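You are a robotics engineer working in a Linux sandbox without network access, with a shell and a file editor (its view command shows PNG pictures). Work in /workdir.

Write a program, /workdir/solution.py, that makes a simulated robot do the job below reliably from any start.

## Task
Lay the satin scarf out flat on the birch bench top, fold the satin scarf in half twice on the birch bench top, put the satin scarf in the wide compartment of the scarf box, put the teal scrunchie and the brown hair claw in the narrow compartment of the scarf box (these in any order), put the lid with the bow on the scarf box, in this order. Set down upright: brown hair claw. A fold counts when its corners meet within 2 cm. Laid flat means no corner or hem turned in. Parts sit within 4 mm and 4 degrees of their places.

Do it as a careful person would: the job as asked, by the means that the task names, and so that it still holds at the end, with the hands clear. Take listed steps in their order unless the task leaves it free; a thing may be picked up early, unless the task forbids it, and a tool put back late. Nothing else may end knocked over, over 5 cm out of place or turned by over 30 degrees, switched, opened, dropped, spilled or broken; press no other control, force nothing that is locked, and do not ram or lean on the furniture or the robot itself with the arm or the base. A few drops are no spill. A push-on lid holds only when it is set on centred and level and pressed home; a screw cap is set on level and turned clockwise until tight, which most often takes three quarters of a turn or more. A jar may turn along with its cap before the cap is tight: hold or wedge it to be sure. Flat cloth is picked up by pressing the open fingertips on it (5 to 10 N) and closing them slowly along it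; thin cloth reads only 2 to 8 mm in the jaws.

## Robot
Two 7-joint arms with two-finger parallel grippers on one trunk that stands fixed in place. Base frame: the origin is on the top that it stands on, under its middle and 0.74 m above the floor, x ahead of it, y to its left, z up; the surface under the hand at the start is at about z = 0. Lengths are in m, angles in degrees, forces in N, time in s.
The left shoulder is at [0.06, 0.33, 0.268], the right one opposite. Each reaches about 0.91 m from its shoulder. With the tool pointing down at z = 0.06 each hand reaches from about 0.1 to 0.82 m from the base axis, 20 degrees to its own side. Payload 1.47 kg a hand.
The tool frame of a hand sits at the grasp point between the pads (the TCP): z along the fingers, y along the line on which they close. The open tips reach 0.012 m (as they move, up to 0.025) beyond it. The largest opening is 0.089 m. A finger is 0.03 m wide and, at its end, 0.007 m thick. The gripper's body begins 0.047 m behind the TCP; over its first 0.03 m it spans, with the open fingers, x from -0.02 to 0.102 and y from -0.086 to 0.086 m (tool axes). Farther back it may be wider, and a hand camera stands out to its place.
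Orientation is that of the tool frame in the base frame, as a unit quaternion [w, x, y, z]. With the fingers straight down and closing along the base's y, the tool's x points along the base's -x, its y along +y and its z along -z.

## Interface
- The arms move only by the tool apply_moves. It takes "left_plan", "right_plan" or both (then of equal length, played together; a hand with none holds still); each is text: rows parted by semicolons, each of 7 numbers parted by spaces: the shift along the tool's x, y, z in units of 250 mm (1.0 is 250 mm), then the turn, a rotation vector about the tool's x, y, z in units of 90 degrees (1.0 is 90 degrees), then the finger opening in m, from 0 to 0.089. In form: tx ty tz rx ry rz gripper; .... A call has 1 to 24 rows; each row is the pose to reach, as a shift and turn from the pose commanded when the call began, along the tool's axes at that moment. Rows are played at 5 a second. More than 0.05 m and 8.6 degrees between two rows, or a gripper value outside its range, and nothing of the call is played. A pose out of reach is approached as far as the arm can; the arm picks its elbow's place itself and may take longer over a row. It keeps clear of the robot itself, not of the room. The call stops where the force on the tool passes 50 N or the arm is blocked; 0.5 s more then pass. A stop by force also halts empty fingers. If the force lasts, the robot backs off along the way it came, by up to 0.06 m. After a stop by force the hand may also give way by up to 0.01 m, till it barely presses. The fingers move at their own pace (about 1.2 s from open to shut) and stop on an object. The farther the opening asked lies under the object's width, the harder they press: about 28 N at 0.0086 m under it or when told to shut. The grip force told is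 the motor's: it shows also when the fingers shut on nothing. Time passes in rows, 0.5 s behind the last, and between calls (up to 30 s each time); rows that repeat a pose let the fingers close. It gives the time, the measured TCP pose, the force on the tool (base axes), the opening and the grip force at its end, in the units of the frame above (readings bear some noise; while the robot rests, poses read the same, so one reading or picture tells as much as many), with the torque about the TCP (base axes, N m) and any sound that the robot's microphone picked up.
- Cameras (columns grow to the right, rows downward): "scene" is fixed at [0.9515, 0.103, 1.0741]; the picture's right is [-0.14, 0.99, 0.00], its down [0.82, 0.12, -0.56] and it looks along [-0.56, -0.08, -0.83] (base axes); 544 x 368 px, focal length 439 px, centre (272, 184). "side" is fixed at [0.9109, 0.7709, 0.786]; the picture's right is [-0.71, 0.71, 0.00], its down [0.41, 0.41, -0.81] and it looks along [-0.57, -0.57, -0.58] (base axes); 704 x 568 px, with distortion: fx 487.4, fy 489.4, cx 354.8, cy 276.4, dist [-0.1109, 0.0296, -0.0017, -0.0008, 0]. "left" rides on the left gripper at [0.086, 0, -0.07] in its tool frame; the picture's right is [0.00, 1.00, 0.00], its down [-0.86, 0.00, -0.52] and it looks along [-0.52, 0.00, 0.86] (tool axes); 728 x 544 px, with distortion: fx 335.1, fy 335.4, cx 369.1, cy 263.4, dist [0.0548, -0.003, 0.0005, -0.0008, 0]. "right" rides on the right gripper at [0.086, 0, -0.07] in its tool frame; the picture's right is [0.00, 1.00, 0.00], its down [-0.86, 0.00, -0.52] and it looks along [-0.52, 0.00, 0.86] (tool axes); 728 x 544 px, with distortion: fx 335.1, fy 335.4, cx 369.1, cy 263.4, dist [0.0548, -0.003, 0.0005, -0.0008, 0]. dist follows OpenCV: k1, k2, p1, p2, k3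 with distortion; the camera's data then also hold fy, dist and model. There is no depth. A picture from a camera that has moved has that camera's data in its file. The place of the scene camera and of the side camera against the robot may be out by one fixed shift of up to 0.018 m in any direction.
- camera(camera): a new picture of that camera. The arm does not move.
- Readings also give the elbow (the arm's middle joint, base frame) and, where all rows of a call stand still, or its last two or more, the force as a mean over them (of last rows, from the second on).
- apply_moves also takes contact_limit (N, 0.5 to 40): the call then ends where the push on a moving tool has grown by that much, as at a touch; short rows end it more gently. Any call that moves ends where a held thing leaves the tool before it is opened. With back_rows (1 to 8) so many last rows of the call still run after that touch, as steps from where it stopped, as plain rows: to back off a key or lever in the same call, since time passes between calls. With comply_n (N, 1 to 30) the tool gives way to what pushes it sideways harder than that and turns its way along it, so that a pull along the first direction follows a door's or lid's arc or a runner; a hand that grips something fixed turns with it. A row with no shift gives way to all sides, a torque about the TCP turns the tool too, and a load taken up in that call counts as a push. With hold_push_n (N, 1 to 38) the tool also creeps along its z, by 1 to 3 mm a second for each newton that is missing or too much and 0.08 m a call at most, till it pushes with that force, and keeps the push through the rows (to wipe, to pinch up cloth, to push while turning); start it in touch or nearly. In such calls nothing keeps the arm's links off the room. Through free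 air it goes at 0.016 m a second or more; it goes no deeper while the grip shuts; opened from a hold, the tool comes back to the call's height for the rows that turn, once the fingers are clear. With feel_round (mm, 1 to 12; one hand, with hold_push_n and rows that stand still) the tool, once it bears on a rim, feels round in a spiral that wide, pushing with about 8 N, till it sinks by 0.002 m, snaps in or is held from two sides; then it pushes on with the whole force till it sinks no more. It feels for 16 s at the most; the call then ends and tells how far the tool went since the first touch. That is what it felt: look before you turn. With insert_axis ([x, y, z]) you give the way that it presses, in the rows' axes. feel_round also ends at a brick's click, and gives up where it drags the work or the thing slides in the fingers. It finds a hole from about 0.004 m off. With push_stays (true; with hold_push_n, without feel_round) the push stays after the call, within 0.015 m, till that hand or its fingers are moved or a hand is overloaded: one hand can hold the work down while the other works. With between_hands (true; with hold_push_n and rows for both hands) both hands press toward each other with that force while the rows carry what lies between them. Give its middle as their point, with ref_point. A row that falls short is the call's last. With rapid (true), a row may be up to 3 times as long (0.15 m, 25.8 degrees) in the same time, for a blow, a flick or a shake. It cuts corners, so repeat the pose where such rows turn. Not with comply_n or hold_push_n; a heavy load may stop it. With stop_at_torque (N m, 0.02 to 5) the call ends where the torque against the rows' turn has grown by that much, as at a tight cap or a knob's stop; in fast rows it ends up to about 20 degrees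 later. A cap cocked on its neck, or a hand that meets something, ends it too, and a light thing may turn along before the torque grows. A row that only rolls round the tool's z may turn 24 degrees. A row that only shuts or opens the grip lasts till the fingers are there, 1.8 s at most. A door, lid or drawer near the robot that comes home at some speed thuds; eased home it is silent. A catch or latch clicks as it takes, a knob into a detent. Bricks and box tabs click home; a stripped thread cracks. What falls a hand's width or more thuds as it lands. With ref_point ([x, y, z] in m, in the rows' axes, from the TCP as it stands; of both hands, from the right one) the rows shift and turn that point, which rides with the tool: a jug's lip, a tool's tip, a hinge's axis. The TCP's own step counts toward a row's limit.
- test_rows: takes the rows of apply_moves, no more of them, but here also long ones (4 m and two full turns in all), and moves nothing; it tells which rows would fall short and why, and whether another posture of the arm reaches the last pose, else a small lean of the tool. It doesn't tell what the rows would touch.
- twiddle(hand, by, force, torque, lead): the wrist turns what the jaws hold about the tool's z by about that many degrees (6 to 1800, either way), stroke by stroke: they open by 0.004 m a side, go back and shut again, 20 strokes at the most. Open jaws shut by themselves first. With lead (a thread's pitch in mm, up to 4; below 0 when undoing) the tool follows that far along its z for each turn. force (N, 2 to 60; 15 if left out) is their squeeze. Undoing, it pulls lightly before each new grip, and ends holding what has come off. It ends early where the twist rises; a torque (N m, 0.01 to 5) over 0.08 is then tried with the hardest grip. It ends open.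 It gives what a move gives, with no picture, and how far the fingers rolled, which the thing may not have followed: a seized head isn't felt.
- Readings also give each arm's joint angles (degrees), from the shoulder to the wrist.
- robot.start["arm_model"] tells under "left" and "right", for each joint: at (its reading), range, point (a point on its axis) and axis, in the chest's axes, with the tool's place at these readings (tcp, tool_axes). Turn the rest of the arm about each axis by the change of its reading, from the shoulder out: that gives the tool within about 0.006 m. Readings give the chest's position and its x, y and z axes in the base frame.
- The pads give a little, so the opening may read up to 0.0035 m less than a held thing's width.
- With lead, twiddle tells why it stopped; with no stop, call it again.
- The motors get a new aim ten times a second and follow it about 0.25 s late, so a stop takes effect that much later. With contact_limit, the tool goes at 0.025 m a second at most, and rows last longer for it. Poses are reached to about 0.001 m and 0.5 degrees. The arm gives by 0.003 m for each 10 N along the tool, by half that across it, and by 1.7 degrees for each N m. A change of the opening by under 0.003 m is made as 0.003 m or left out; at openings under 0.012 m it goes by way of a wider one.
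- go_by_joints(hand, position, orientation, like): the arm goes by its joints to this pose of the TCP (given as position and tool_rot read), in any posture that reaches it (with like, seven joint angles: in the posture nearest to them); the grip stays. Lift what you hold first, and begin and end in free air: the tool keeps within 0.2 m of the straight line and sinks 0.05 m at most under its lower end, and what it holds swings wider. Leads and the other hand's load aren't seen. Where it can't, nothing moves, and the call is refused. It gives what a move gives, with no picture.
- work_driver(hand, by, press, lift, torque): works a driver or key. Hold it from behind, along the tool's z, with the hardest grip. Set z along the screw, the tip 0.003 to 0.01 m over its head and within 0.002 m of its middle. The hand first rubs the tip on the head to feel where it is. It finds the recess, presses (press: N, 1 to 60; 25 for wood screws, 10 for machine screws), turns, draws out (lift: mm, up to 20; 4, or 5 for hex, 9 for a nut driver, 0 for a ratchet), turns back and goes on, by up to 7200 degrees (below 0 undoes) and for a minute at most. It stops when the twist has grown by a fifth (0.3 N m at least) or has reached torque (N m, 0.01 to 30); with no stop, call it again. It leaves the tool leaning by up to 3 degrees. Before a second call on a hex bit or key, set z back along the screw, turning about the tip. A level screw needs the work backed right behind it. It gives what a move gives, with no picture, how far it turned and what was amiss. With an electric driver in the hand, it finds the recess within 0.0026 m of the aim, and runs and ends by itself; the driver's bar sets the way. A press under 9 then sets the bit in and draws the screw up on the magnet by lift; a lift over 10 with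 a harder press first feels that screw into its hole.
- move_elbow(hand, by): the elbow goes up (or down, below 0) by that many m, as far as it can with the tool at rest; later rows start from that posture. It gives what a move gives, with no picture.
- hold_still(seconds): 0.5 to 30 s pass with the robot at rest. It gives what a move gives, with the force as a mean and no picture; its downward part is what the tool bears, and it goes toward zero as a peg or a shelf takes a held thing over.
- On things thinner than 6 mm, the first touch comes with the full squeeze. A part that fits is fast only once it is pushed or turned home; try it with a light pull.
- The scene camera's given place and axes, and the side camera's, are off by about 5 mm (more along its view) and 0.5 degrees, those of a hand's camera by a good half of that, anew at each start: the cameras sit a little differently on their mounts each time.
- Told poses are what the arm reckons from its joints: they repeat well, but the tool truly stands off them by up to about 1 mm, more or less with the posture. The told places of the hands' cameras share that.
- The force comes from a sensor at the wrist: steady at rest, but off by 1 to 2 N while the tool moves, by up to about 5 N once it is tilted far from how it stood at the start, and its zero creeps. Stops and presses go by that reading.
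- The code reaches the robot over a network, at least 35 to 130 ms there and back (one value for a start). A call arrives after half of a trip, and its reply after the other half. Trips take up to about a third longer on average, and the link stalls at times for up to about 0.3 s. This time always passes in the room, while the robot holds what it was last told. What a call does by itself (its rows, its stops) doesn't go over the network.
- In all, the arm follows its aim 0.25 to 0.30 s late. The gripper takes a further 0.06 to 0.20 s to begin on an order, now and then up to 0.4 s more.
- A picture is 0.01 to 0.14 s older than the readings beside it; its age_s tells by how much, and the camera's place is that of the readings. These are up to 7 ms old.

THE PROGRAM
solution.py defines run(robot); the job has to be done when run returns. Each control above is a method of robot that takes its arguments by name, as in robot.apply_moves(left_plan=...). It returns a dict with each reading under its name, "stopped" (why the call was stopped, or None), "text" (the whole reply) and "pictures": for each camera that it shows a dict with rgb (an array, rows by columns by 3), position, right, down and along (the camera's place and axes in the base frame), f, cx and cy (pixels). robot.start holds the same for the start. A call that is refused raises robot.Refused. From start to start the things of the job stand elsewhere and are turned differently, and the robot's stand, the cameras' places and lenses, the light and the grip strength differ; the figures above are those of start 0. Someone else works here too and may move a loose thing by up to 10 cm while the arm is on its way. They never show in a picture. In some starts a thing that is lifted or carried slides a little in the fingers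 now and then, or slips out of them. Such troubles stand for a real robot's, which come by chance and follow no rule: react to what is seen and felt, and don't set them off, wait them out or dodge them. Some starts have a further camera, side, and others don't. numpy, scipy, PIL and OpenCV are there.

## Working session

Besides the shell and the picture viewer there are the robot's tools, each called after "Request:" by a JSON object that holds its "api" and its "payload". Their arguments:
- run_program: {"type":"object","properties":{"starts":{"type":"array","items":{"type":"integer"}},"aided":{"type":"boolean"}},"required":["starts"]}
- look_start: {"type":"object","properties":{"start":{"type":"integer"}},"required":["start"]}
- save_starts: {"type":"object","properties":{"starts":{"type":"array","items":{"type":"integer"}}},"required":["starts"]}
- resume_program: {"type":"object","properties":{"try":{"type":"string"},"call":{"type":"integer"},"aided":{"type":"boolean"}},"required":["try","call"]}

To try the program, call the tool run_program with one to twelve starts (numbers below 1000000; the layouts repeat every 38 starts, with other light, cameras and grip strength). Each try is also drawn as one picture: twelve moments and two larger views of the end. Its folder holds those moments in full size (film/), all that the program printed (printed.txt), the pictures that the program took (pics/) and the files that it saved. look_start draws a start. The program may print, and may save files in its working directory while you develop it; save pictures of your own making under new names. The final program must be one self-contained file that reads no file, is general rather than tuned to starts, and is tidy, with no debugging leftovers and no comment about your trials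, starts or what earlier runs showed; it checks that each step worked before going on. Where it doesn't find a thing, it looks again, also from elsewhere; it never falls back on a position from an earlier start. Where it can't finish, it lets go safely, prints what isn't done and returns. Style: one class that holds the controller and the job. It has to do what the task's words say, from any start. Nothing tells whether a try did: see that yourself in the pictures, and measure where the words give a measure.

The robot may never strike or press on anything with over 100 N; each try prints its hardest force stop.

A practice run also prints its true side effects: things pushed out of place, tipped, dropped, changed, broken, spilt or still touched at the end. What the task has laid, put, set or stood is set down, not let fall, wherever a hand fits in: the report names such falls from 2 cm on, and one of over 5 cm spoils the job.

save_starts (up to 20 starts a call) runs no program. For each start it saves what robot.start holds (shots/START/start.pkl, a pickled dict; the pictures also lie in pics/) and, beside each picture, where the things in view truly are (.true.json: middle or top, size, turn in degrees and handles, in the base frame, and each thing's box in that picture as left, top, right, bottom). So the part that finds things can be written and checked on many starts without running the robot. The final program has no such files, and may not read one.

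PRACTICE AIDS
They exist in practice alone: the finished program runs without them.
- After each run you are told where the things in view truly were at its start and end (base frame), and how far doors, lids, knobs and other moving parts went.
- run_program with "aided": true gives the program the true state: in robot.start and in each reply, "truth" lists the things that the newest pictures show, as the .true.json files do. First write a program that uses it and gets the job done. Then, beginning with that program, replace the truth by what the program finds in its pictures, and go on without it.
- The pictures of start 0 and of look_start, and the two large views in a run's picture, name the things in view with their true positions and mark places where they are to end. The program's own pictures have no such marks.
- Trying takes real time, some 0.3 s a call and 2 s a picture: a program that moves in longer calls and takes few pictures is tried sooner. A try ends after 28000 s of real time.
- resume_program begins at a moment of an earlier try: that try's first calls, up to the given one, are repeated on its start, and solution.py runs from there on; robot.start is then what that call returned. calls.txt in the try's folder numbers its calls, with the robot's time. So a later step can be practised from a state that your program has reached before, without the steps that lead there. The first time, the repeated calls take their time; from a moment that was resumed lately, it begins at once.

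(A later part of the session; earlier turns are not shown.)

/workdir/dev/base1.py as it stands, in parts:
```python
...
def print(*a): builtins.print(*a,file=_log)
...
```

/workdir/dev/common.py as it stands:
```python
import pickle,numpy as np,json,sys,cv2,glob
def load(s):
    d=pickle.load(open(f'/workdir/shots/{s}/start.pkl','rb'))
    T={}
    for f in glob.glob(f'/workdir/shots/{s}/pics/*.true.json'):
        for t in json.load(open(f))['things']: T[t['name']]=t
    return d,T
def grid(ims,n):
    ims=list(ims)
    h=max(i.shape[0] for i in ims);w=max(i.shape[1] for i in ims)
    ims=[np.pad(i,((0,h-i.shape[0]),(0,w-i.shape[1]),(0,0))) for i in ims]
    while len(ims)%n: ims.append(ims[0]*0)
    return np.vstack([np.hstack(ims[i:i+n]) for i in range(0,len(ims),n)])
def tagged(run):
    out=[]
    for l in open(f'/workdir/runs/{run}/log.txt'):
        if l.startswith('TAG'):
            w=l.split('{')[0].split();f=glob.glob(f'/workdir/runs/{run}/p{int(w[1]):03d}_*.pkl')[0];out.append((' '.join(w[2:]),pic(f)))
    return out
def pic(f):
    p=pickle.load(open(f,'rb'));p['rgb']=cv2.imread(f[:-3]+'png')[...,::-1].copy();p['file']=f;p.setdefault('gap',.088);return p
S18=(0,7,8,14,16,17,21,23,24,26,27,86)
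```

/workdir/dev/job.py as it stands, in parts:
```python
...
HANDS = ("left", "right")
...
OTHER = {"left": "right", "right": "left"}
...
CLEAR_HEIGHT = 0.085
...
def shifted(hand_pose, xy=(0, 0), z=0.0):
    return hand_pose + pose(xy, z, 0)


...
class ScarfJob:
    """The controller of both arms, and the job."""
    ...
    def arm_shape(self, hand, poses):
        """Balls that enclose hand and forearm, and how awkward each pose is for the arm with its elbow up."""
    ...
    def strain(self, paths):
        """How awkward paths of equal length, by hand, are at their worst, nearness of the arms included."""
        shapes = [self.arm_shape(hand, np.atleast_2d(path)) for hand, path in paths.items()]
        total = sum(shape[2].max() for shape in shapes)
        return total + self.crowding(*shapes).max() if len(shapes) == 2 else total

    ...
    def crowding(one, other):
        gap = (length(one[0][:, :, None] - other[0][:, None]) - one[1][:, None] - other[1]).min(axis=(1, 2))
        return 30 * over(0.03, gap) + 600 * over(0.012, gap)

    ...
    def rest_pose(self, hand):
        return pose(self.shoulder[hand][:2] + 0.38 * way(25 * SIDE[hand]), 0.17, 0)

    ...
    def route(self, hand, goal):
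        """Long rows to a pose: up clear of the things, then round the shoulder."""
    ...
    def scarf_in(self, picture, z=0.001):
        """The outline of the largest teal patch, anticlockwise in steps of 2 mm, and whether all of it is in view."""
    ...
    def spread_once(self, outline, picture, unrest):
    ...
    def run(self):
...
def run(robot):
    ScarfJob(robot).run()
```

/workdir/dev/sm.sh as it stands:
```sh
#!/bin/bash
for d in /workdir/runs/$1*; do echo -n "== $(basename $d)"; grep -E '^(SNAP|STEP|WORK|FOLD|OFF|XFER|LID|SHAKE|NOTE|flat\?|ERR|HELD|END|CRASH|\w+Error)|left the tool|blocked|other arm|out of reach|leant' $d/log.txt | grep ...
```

```bash
cd /workdir/dev; wc -l e*.py; cat e11.py | cut -c1-330 | head -70; ls /workdir/runs | tr '\n' ' '; ./sm.sh 017 'out of reach' | cut -c1-900
```

```text
   44 e1.py
  121 e10.py
   31 e11.py
   56 e12.py
   89 e2.py
   56 e3.py
   89 e4.py
   74 e5.py
   82 e6.py
   89 e7.py
   21 e8.py
   22 e9.py
    7 ed.py
  781 total

class Dev(ScarfJob): pass
def main(robot,start):
    j=Dev(robot);T=robot.T;L='left'
    def pic(h,tag): j.picture(h);log('TAG',robot.n,tag)
    j.travel({h:j.view_pose(h,(.36,.36*SIDE[h]),.6,[0],30)[1] for h in HANDS});pic(L,'sl');pic('right','sr')
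    j.travel({'right':j.view_pose('right',(.38,-.08),.6,[60],30)[1]});pic('right','sc')
    B=np.array(T['scarf box']['centre'][:2]);b=j.bearing(L,B)
    for a in(-1,1):
        j.travel({L:j.view_pose(L,B,.34,b+a*np.array([60,75,90]))[1]});pic(L,'box')
    def xy(n): return np.array(T[n].get('centre',T[n].get('top'))[:2])
    for n,k,op in(('brown hair claw',1,.05),('teal scrunchie',-1,.085)):
        j.look_down(xy(n),.2,[L]);log('TAG',robot.n,'item')
        w=T['narrow compartment of the scarf box'];goal=np.array(w['top'][:2])+k*.045*way(w['yaw']);opts=[]
        for y in([T[n]['yaw']] if k>0 else range(0,180,30)):
            y2=y+wrap(w['yaw']+90-y,180)
            for ln in(0,-10,10,-20,20):
                a=pose(xy(n),.009+.012*abs(np.sin(np.radians(ln))),y,ln*way(y));g=pose(goal,a[2]+.001,y2,ln*way(y2));opts.append((.1*abs(ln),np.array([a,shifted(a,z=.05),shifted(g,z=.05),g])))
        c,P=j.easiest({L:opts});P=P[L];log('plan',float(c),P[0,3:],P[-1,3:])
        j.travel({L:shifted(P[0],z=.076)},op);pic(L,'hover');j.move({L:P[0]});j.set_jaws([L],0);j.move({L:P[1]});pic(L,'held');j.move({L:P[2]});pic(L,'over');log('gap',j.gap(L));j.move({L:P[3]},step=.015);j.set_jaws([L],op-.012);j.move({L:P[2]})
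        j.look_down(goal,.2,[L]);log('TAG',robot.n,'placed')
    lid='scarf box lid'
    def carry(h,goal,gy,z):
        j.look_down(xy(lid),.32,[h]);log('TAG',robot.n,'lid');y=T[lid]['yaw'];y2=y+wrap(gy-y,180)
        c,P=j.easiest({h:[(0,np.array([pose(xy(lid),.018,y),pose(xy(lid),z+.04,y),pose(goal,z+.04,y2),pose(goal,z,y2)]))]});P=P[h];log('plan',float(c))
        j.travel({h:shifted(P[0],z=.07)},.05);j.move({h:P[0]});j.set_jaws([h],0);pic(h,'lid grip');j.move({h:P[1:3]});pic(h,'lid over');j.move({h:shifted(P[3],z=-.002)},step=.005,contact_limit=5);pic(h,'lid down');j.set_jaws([h],.05)
    if length(xy(lid)-j.shoulder[L][:2])>.7:
        p=j.easiest({L:j.pinch_poses(xy('satin scarf')-(0,.02),way(0))})[1];j.pinch(p,.05);j.move({L:[shifted(p[L],z=.35),pose((.3,.6),.35,p[L][3]),pose((.3,.62),.2,p[L][3]),pose((.5,.62),.03,p[L][3])]},step=.048);j.set_jaws([L],.05)
        carry('right',(.42,-.1),T['scarf box']['yaw'],.018)
    j.look_down(B,.34,[L]);log('TAG',robot.n,'box')
    carry(L,xy('scarf box'),T['scarf box']['yaw'],.046);j.look_down(B,.34,[L]);log('TAG',robot.n,'done',T[lid],T['scarf box'])
003_start3 004_start19 004_start3 004_start6 004_start9 005_start133 005_start171 005_start19 005_start209 005_start247 005_start285 005_start323 005_start361 005_start399 005_start437 005_start57 005_start95 006_start19 006_start3 007_start10 007_start11 007_start15 007_start18 007_start19 007_start27 007_start28 007_start3 007_start32 007_start35 007_start6 007_start9 008_start10 008_start11 008_start15 008_start18 008_start19 008_start27 008_start28 008_start3 008_start32 008_start35 008_start6 008_start9 009_start41 009_start44 009_start47 009_start48 009_start49 009_start53 009_start56 009_start57 009_start65 009_start66 009_start70 009_start73 010_start103 010_start104 010_start108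 010_start111 010_start79 010_start85 010_start86 010_start87 010_start94 010_start95 011_start108 012_start41 013_start41 014_start41 015_start41 016_start41 017_start10 017_start11 017_start15 017_start18 017_start19 017_start27 017_start28 017_start3 017_start32 017_start35 017_start6 017_start9 018_start0 018_start14 018_start16 018_start17 018_start21 018_start23 018_start24 018_start26 018_start27 018_start7 018_start8 018_start86 019_start10 019_start12 019_start17 019_start21 019_start22 019_start23 019_start26 019_start27 019_start3 019_start34 020_start122 020_start134 020_start137 020_start164 020_start169 020_start179 020_start40 020_start52 020_start59 020_start81 020_start89 020_start98 == 017_start10A.355 HELD 2.3/10 3.2/10 A.801 HELD 1.6/28 2.0/5 A.99 OFFSET [[-.002,-.002],[-.001,-.003],[.0,-.004],[.003,-.003]] flat [-341 3 -343 -2][-173 -177 174 175] HELD 2.0/3 2.0/4 lift [-276 12 -286 2][-167 -171 174 181] end [-37 13 -58 1][-167 -170 176 181] free [-7 14 1 2][-170 -170 179 182] OFFSET [[-.0,.001],[.003,-.002]] ERR1 [.352,.003,.349,.022,.349,.352] sides [.168,.356,.175,.349] .495 flat [-352 -353 -1 -4][-65 -86 -86 -85] HELD 2.3/5 3.2/12 lift [-287 -287 7 4][-62 -80 -87 -86] end [-45 -44 5 5][-58 -77 -91 -91] free [0 -13 4 4][-73 -87 -99 -98] OFFSET [[.003,.002]] ERR2 [.022,.001,.026,.019,.021,.027] sides [.169,.183,.18,.175] .262 before [-4 -12 8 8][16 -1 -8 -7] HELD 2.9/11 ERR3 [.05,.007,.028,.036,.049,.024] boxed [-5 -30 17 18][12 -13 4 -3] END t=157 wall=1010 
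== 017_start11A.331 HELD 2.0/4 3.2/3 A.951 HELD 1.5/24 1.5/24 A1.045 OFFSET [[-.004,.003],[-.006,.001],[-.004,.001]] HELD 2.0/3 2.5/3 hang [46 -138 20 63][-194 -12 -182 -230] half [-36 -142 -220 16][-126 -12 -182 -140] end [28 -90 -84 80][-50 50 -168 -58] free [28 -90 -64 80][-50 50 -182 -60] OFFSET [[-.005,.002]] ERR1 [.204,.191,.161,.154,.233,.061] sides [.201,.141,.232,.224] .323 A.32 HELD 3.5/5 2.7/3 A.491 HELD 8.8/19 2.0/24 A.771 HELD 2.0/24 2.0/2 A1.021 OFFSET [[-.001,.001],[-.002,.002],[-.007,.003],[-.004,-.002]] HELD 2.0/24 .0/19 OFFSET [[-.004,.001],[-.004,.001],[-.004,-.001],[-.003,.001]] ERR1 [.348,.35,.334,.346,.497,.478] sides [.346,.332,.349,.348] .992 END t=271 wall=1666 
== 017_start15A.349 HELD 1.9/24 2.5/25 A.46 HELD 1.5/24 1.9/6 A.56 HELD 1.9/3 1.9/24 A.957 HELD 1.9/2 1.9/7 A.988 OFFSET [[-.001,-.002],[-.003,-.003],[-.004,-.004],[.0,-.007]] HELD 1.9/5 1.9/23 hang [47 39 39 32][173 164 -176 -180] half [-195 12 -198 16][175 164 -179 -181] end [-31 -4 -38 10][174 169 -170 -172] free [-2 -4 -4 13][175 170 -164 -174] OFFSET [[-.004,.007],[-.006,.005]] ERR1 [.344,.02,.339,.008,.334,.349] sides [.347,.169,.357,.171] .492 HELD 2.5/23 3.7/7 hang [43 45 10 11][-84 -77 -92 -81] half [-196 -194 22 13][-85 -78 -92 -86] end [-35 -39 5 -4][-84 -85 -88 -82] free [-15 -21 5 -4][-82 -80 -88 -82] OFFSET [[-.003,-.003]] ERR2 [.027,.011,.012,.007,.017,.021] sides [.172,.173,.176,.173] .25 before [-6 -12 14 5][1 3 -5 1] HELD 3.7/8 ERR3 [.023,.053,.046,.008,.041,.026] boxed [3 1 21 -25][14 8 -2 -21] END t=258 wall=1595 
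== 017_start18A.279 HELD 2.7/11 2.4/10 A.66 HELD 2.0/3 2.0/28 A.981 OFFSET [[.0,.002],[-.001,.004],[.003,.003],[-.0,.003]] flat [-344 -1 -343 0][-176 -171 175 172] HELD 2.4/3 2.0/4 lift [-280 5 -279 10][-174 -175 172 169] end [-42 5 -40 12][-173 -175 170 168] free [-14 5 -12 12][-175 -175 172 168] OFFSET [[-.004,.003],[-.001,.002]] ERR1 [.347,.019,.343,.025,.348,.344] sides [.178,.359,.172,.344] .521 flat [-351 -346 -3 -3][65 89 86 67] HELD 2.4/13 2.4/4 lift [-286 -286 -11 -11][62 84 82 62] end [-47 -47 -4 -3][60 82 85 65] free [0 -14 -4 -3][61 82 85 65] OFFSET [[.009,-.003]] ERR2 [.011,.02,.012,.026,.025,.022] sides [.19,.175,.178,.169] .262 before [5 -9 1 2][-12 9 12 -8] HELD 2.7/27 ERR3 [.005,.028,.022,.026,.029,.025] boxed [2 -12 9 1][-13 9 15 -12] END t=186 wall=1084 
== 017_start19A.437 HELD 2.2/6 1.9/8 A.897 HELD 1.9/4 1.9/4 A.988 OFFSET [[-.004,-.002],[-.003,-.001],[-.006,-.002],[-.003,-.002]] flat [-344 1 -346 0][-171 -171 171 171] HELD 1.9/8 1.9/21 lift [-278 6 -283 10][-169 -171 171 170] end [-41 4 -31 11][-168 -171 170 170] free [-12 5 -10 13][-168 -171 177 170] OFFSET [[.005,.007],[.004,-.002]] ERR1 [.341,.024,.345,.02,.349,.339] sides [.177,.358,.168,.339] .499 flat [-348 -341 0 -3][66 89 84 67] HELD 1.9/4 3.7/6 lift [-285 -339 3 1][56 66 92 76] end [-58 -143 4 4][52 -34 97 80] free [8 -102 -1 6][63 -56 108 88] OFFSET [[.002,-.003]] ERR2 [.193,.162,.027,.023,.05,.18] sides [.185,.189,.174,.169] .273 END t=134 wall=771 
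== 017_start27A.393 HELD 2.3/8 2.6/8 A.642 HELD 3.3/6 2.0/11 A.937 HELD 2.0/5 2.0/4 A.973 OFFSET [[.006,-.001],[.002,-.002],[.0,-.004],[.004,-.007]] flat [-339 5 -343 -2][-169 -175 171 173] HELD 2.0/5 2.0/28 lift [-278 7 -285 -2][-173 -173 170 175] end [-56 13 -61 -2][-175 -172 175 174] free [4 14 -3 0][-176 -172 175 173] OFFSET [[.006,-.002],[.002,-.005]] ERR1 [.011,.346,.003,.351,.349,.347] sides [.347,.168,.355,.17] .49 flat [-350 -347 -1 0][-76 -86 -83 -80] HELD 2.3/12 3.3/9 lift [-284 -283 3 4][-72 -80 -84 -81] end [-46 -45 6 8][-71 -79 -89 -86] free [2 -12 5 8][-82 -92 -93 -90] OFFSET [[-.001,-.003]] ERR2 [.018,.018,.004,.015,.016,.02] sides [.172,.171,.176,.174] .249 before [0 -12 5 7][8 -5 -3 0] HELD 2.6/12 ERR3 [.015,.023,.045,.027,.024,.042] boxed [-2 -16 -2 20][4 -2 -20 17] END t=200 wall=1144 
== 017_start28A.298 HELD 2.0/5 2.0/5 A.962 OFFSET [[.002,.001],[-.0,-.001],[-.003,-.002],[.001,-.002]] flat [-341 -3 -341 5][-169 -176 170 175] HELD 2.0/4 2.0/3 lift [-282 -1 -279 5][-172 -174 170 177] end [-62 -2 -52 12][-177 -172 174 177] free [-7 -1 7 12][-177 -173 172 177] OFFSET [[-.003,-.006],[.0,-.002]] ERR1 [.007,.349,.008,.35,.355,.344] sides [.354,.164,.352,.167] .487 flat [-350 -356 -6 -1][77 81 84 78] HELD 2.4/28 3.6/28 lift [-288 -288 -1 5][73 78 97 91] end [-46 -46 0 7][72 77 101 96] free [38 31 40 45][71 74 93 88] OFFSET [[-.002,-.009]] ERR2 [.008,.02,.007,.022,.021,.023] sides [.161,.172,.176,.184] .264 before [1 -6 0 6][-10 -8 12 7] HELD 2.7/4 ERR3 [.03,.021,.001,.05,.049,.022] boxed [-4 -31 18 17][-5 8 -1 -2] END t=128 wall=840 
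== 017_start3A.298 HELD 2.9/7 4.0/9 A.723 HELD 2.4/6 1.9/4 A.972 OFFSET [[-.006,-.0],[.0,.0],[.001,-.003],[-.004,-.003]] flat [-343 4 -347 -2][-170 -171 173 168] HELD 1.9/28 1.6/28 lift [-280 10 -278 -1][-166 -166 171 173] end [-41 25 -39 3][-166 -156 168 174] free [6 28 1 4][-171 -158 173 177] OFFSET [[.001,.012],[.002,.003]] ERR1 [.025,.336,.005,.344,.348,.333] sides [.177,.339,.17,.363] .503 A.506 HELD 1.9/28 1.9/8 A.475 LOSTl#82 HELD 2.9/10 1.9/8 A.486 HELD 1.9/10 2.4/3 A.475 HELD 2.9/4 1.6/28 A.509 HELD 1.0/23 1.9/28 A.983 OFFSET [[-.006,-.002],[-.004,.0],[-.004,-.003],[-.001,-.003]] HELD 1.9/10 1.9/8 hang [38 14 42 21][172 167 -177 -172] half [-201 11 -199 10][171 171 -175 -172] end [-33 6 -31 1][174 176 -174 -169] free [-28 5 1 2][176 176 -168 -169] OFFSET [[-.004,-.002],[-.001,-.001]] ERR1 [.345,.001,.346,.033,.346,.345] sides [.168,.354,.168,.343] .491 END t=373 wall=2219 
== 017_start32A.3 HELD 2.9/5 2.6/11 A.737 HELD 1.9/5 1.3/2 A.604 HELD 1.9/5 1.9/28 A.782 HELD 1.9/4 1.9/4 A1.016 OFFSET [[-.006,.001],[-.004,.001],[-.009,.005],[-.008,.002]] flat [-341 6 -350 -9][-174 -170 171 171] HELD 1.9/5 1.9/28 lift [-279 16 -294 -12][-173 -157 166 183] end [-36 22 -63 -6][-173 -155 166 189] free [-3 24 0 -5][-170 -154 181 187] OFFSET [[-.003,-.009],[-.004,.008]] ERR1 [.009,.351,.032,.342,.356,.336] sides [.359,.186,.339,.171] .512 A.513 HELD 3.2/7 1.9/3 A.541 HELD 2.6/5 1.6/28 A.531 HELD 2.9/6 1.6/28 A.549 HELD 1.6/28 1.6/28 A.544 HELD 2.9/14 1.9/3 A.582 HELD 1.9/28 1.6/28 A.998 OFFSET [[-.005,.002],[-.004,.002],[-.005,.001],[-.005,.003]] HELD 1.9/10 1.9/7 hang [46 20 39 15][174 172 -176 -176] half [-194 21 -202 13][174 169 -177 -179] end [-25 7 -32 1][173 173 -176 -175] free [2 8 -6 1][172 173 -175 -175] OFFSET [[-.002,.004],[-.002,.002]] ERR1 [.007,.347,.009,.348
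== 017_start35A.379 HELD 1.9/28 8.1/22 A.842 HELD 1.9/28 3.2/6 A.965 HELD 1.6/28 1.9/12 A.976 OFFSET [[-.006,.006],[-.004,.004],[-.0,.004],[-.005,.003]] flat [-340 0 -337 1][-172 -170 168 174] HELD 1.9/28 1.9/4 lift [-281 2 -282 3][-171 -172 173 173] end [-56 2 -57 2][-175 -172 177 173] free [3 3 1 2][-176 -174 177 174] OFFSET [[-.005,-.004],[-.004,-.005]] ERR1 [.353,.002,.348,.003,.351,.35] sides [.17,.35,.172,.352] .496 flat [-351 -348 0 2][85 86 85 85] LOSTr#85 HELD 1.1/8 .0/0 miss [-332 -338 8 10][84 81 89 89] OFFSET [[-.001,-.003],[-.002,-.005]] ERR2 [.348,.002,.347,.002,.346,.349] sides [.163,.349,.171,.35] .488 flat [-347 -348 -1 1][83 82 85 85] HELD 3.2/28 1.9/3 lift [-287 -289 3 5][79 76 91 92] end [-59 -63 1 3][81 74 93 94] free [-3 -10 0 2][84 80 93 94] OFFSET [[-.002,-.003]] ERR2 [.011,.002,.016,.009,.01,.018] sides [.181,.175,.17,.177] .253 before [0 -7 3 5][-4 -7 5 6] HELD 
== 017_start6A.325 HELD 1.6/28 2.1/28 A.772 HELD 2.1/28 2.1/5 A.994 OFFSET [[-.004,-.0],[-.002,-.003],[-.002,-.003],[-.003,-.002]] HELD 2.1/3 2.1/5 hang [43 18 44 13][175 167 -173 -169] half [-197 13 -197 7][175 167 -173 -174] end [-49 -2 -31 3][172 174 -173 -170] free [-47 2 -7 -2][168 170 -177 -172] OFFSET [[-.002,-.001],[-.003,.002]] ERR1 [.346,.049,.342,.007,.347,.342] sides [.358,.172,.344,.168] .502 A.502 HELD 3.1/4 1.6/28 A.518 LOSTr#96 HELD 2.1/28 2.1/4 A.501 HELD 2.9/5 1.6/28 A.469 HELD 3.1/3 1.6/28 A.488 HELD 2.3/10 2.1/4 A.514 HELD 2.9/3 2.3/3 A.559 HELD 2.1/28 2.3/3 A.533 HELD 1.6/28 2.1/28 A.557 HELD 2.9/6 1.6/28 A.689 HELD 2.1/28 2.1/5 A.777 CRASH Traceback (most recent call last): END t=432 wall=2559 
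== 017_start9A.3 HELD 3.2/4 2.4/3 A.582 HELD 2.0/4 2.0/11 A.984 OFFSET [[-.006,.002],[-.002,.001],[-.002,.0],[-.003,.0]] HELD 2.4/2 2.0/5 hang [44 20 42 14][177 168 -178 -169] half [-195 23 -198 17][176 167 -178 -170] end [-23 7 -30 5][175 170 -178 -166] free [12 18 -2 6][174 168 -178 -167] OFFSET [[.008,-.004],[.002,.001]] ERR1 [.008,.336,.014,.352,.341,.348] sides [.358,.164,.348,.169] .492 CRASH Traceback (most recent call last): END t=122 wall=726 
```

```bash
cd /workdir/dev; cp -r src src_020; cat fake.py | cut -c1-260; cat > t15.py <<'E'
from common import *
from job import *
for run,n in(('020_start179',53),('020_start40',186)):
    class R: start,T=load(int(run[9:])%38)
    j=ScarfJob(R);j.__dict__.update(pickle.load(open('/workdir/runs/%s/job.pkl'%run,'rb')));j.places['lid'][:2]=.48,-.48
    p=pic(glob.glob('/workdir/runs/%s/p%03d*.pkl'%(run,n))[0]);o=j.scarf_in(p)[0];j.scarf_place=o.mean(0);got=[]
    j.spread=lambda t,poses,lay:got.append(poses);j.spread_once(o,p,0);P=got[0];j.aim={h:j.rest_pose(h) for h in HANDS}
    H={h:shifted(P[h],z=CLEAR_HEIGHT) for h in P};print({h:P[h].round(2).tolist() for h in P},j.strain(P),j.strain(H))
    for h in HANDS:
        r=j.route(h,H[h]);print(j.crowding(j.arm_shape(h,r),j.arm_shape(OTHER[h],H[OTHER[h]][None])).round(1))
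E
python3 t15.py
```

```text
# kinematic stand-in with a crude renderer: catches exceptions before a real run
import sys,os,re,types
from common import *
from scipy.spatial.transform import Rotation as R
import importlib.util
s=int(sys.argv[1]);os.system('rm -rf /tmp/999_start%d'%s);os.makedirs('/tmp/999_start%d'%s);os.chdir('/tmp/999_start%d'%s)
sp=importlib.util.spec_from_file_location('sol','/workdir/solution.py');m=importlib.util.module_from_spec(sp);sys.dont_write_bytecode=True;sp.loader.exec_module(m)
d,T=load(s%38);way=m.way
def rect(c,yaw,a,b,z): return np.c_[m.oblong(np.array(c[:2]),yaw,(a,b))[[0,42,48,6]],[z]*4]
class F:
    Refused=type('Refused',(Exception,),{})
    def __init__(s): s.start=dict(d,truth=list(T.values()));s.st={k:v for k,v in d.items() if k!='pictures'};s.C=np.array(T['satin scarf']['corners'])[:,:2];s.held={};s.stage=0;s.j=m.ScarfJob(s);s.p0=None
    def tip(s,h): q=R.from_quat(s.st[h+'_tool_rot'],scalar_first=True);return s.st[h+'_position']+q.apply([0,0,.026]),m.heading(q.apply([0,1,0]))
    def move_elbow(s,**k): return s.st
    hold_still=move_elbow
    def apply_moves(s,**k):
        st=dict(s.st,stopped=None,text='');old={h:s.tip(h) for h in m.HANDS};shut={}
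        for h in m.HANDS:
            if h+'_plan' in k:
                rows=np.array([[float(x) for x in r.split()] for r in k[h+'_plan'].split(';')]);assert len(rows)<=24
                z=np.vstack([np.zeros(7),rows]);f=3 if k.get('rapid') else 1;rr=R.from_rotvec(z[:,3:6]*np.pi/2)
                a=np.linalg.norm(np.diff(z[:,:3],axis=0),axis=1).max()*.25;b=np.degrees((rr[:-1].inv()*rr[1:]).magnitude().max())
                assert a<=.05*f and b<=8.6*f,(a,b)
                q=R.from_quat(st[h+'_tool_rot'],scalar_first=True);st[h+'_position']=list(st[h+'_position']+q.apply(rows[-1,:3]*.25));st[h+'_tool_rot']=list((q*rr[-1]).as_quat(scalar_first=True))
                st[h+'_finger_gap']=rows[-1,6];n=len(rows);shut[h]=rows[-1,6]==0;st[h+'_elbow']=[.06,.33*m.SIDE[h],.56]
                J=list(st[h+'_joint angles']);sh=np.array([.06,.33*m.SIDE[h]])
                dy=np.degrees((q*rr[1:]*(q*rr[:-1]).inv()).as_rotvec()[:,2].sum())-(m.heading(np.array(st[h+'_position'][:2])-sh)-m.heading(np.array(s.st[h+'_position'][:2])-sh))
                J[6]+=m.SIDE[h]*dy;st[h+'_joint angles']=J
        st['time_s']+=.2*n+.6;s.st=st;cloth=[h for h in s.held if s.held[h]=='cloth']
        for h in shut:
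            p,y=s.tip(h)
            if not shut[h]: s.held.pop(h,0);continue
            if h not in s.held: s.held[h]=next((n for n in('scarf box lid','brown hair claw','teal scrunchie') if m.length(p[:2]-T[n]['centre'][:2])<.012),'cloth');s.p0=np.mean([s.tip(x)[0][:2] for x in shut],0)
            elif s.held[h]!='cloth': t=T[s.held[h]];t['centre']=list(t['centre']+p-old[h][0]);t['yaw']=t.get('yaw',0)+y-old[h][1]
            st[h+'_finger_gap']=.002 if s.held[h] in('cloth','teal scrunchie') else .024
        if cloth and not s.held:
            J=m.JOB[0];u=m.unit(np.mean([s.tip(x)[0][:2] for x in cloth],0)-s.p0);s.stage+=1
            if s.stage==1: s.C=rect(J.work_place,J.work_turn+2,.35,.35,0)[:,:2]
            elif s.stage<4: n=np.argsort(s.C@u)[:2];s.C[n]+=.177*u
            else: w=T['wide compartment of the scarf box'];s.C=rect(w['top'],w['yaw'],.175,.175,0)[:,:2]
        return st
    def camera(s,camera):
        p=dict(d['pictures'][camera])
        if camera in m.HANDS:
            q=R.from_quat(s.st[camera+'_tool_rot'],scalar_first=True);p.update(position=list(s.st[camera+'_position']+q.apply([.086,0,-.07])),right=list(q.apply([0,1,0])),down=list(q.apply([-.857,0,-.515])),along=list(q.apply([-.515,0,.857])),camera=camera)
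            im=np.full(p['rgb'].shape,128,np.uint8)
            def poly(P,c):
                P=np.vstack([np.linspace(a,b,30) for a,b in zip(P,np.roll(P,-1,0))]);cv2.fillPoly(im,[np.int32(np.clip(s.j.to_pixels(p,P[:,:2],P[:,2]),-3e4,3e4)*16)],c,cv2.LINE_8,4)
            def walls(t,a,b,z0,z1):
                A,B=rect(t['centre'],t['yaw'],a,b,z0),rect(t['centre'],t['yaw'],a,b,z1)
                for i in range(4): poly(np.array([A[i-1],A[i],B[i],B[i-1]]),(150,70,100))
            b=T['birch bench top']
            for c in m.oblong(np.array(b['top'][:2]),b['yaw'],np.array(b['size'])*6/7):
                if (np.r_[c,0]-p['position'])@p['along']>-.02: poly(rect(c,b['yaw'],b['size'][0]/7,b['size'][1]/7,0),(210,185,145))
            b=T['scarf box'];poly(rect(b['centre'],b['yaw'],.21,.284,.004),(230,228,225));walls(b,.216,.29,.003,.041);walls(b,.21,.284,.004,.041);walls(b,.213,.287,.004,.041)
            n=T['narrow compartment of the scarf box'];c=np.array(b['centre'][:2]);c=c+(n['top'][:2]-c)*.0695/.106
            for z in np.arange(.004,.037,.002):poly(rect(c,n['yaw'],.21,.002,z),(220,218,215))
            poly(np.c_[s.C,[.001]*4],(20,140,150));t=T['brown hair claw'];poly(rect(t['centre'],t['yaw'],.045,.022,t['centre'][2]),(140,85,30))
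            c=T['teal scrunchie']['centre'];poly(np.c_[c[:2]+.027*way(np.arange(0,360,30)),[c[2]]*12],(20,140,150))
            t=T['scarf box lid'];z=t['centre'][2]-.021;walls(t,.2245,.2985,z+.003,z+.0165);poly(rect(t['centre'],t['yaw'],.2245,.2985,z+.0165),(150,70,100))
            for a,b in((.2245,.023),(.023,.2985)):poly(rect(t['centre'],t['yaw'],a,b,z+.0165),(225,220,200))
            p['rgb']=im
        return {'pictures':{camera:p},'truth':list(T.values())}
m.run(F());os.system("grep -v '^    #' log.txt | cut -c1-200|grep -v -e '^  pic' -e '^>' -e '^<' -e '^   !' -e ^SNAP -e ^OFF -e ^TAG -e ^HELD | tr '\n' ' '; echo")
{'left': [0.29, -0.17, 0.0, -61.39, 4.31, -7.9], 'right': [0.51, -0.22, 0.0, 38.69, 7.03, 5.63]} 0.38246924612663513 8.373845070091573
[ 0.   0.   0.   0.   0.   0.   0.   5.3 15.3  8.4]
[0.  0.  0.  0.4 8.4]
{'left': [0.29, -0.19, 0.0, -44.99, 6.37, -6.36], 'right': [0.59, -0.22, 0.0, 40.38, 0.0, 0.0]} 0.09659556036494148 10.763625114631948
[ 0.   0.   0.   0.   0.   0.   0.   0.   9.5 10.8]
[ 0.   0.   0.   0.2 10.8]
```

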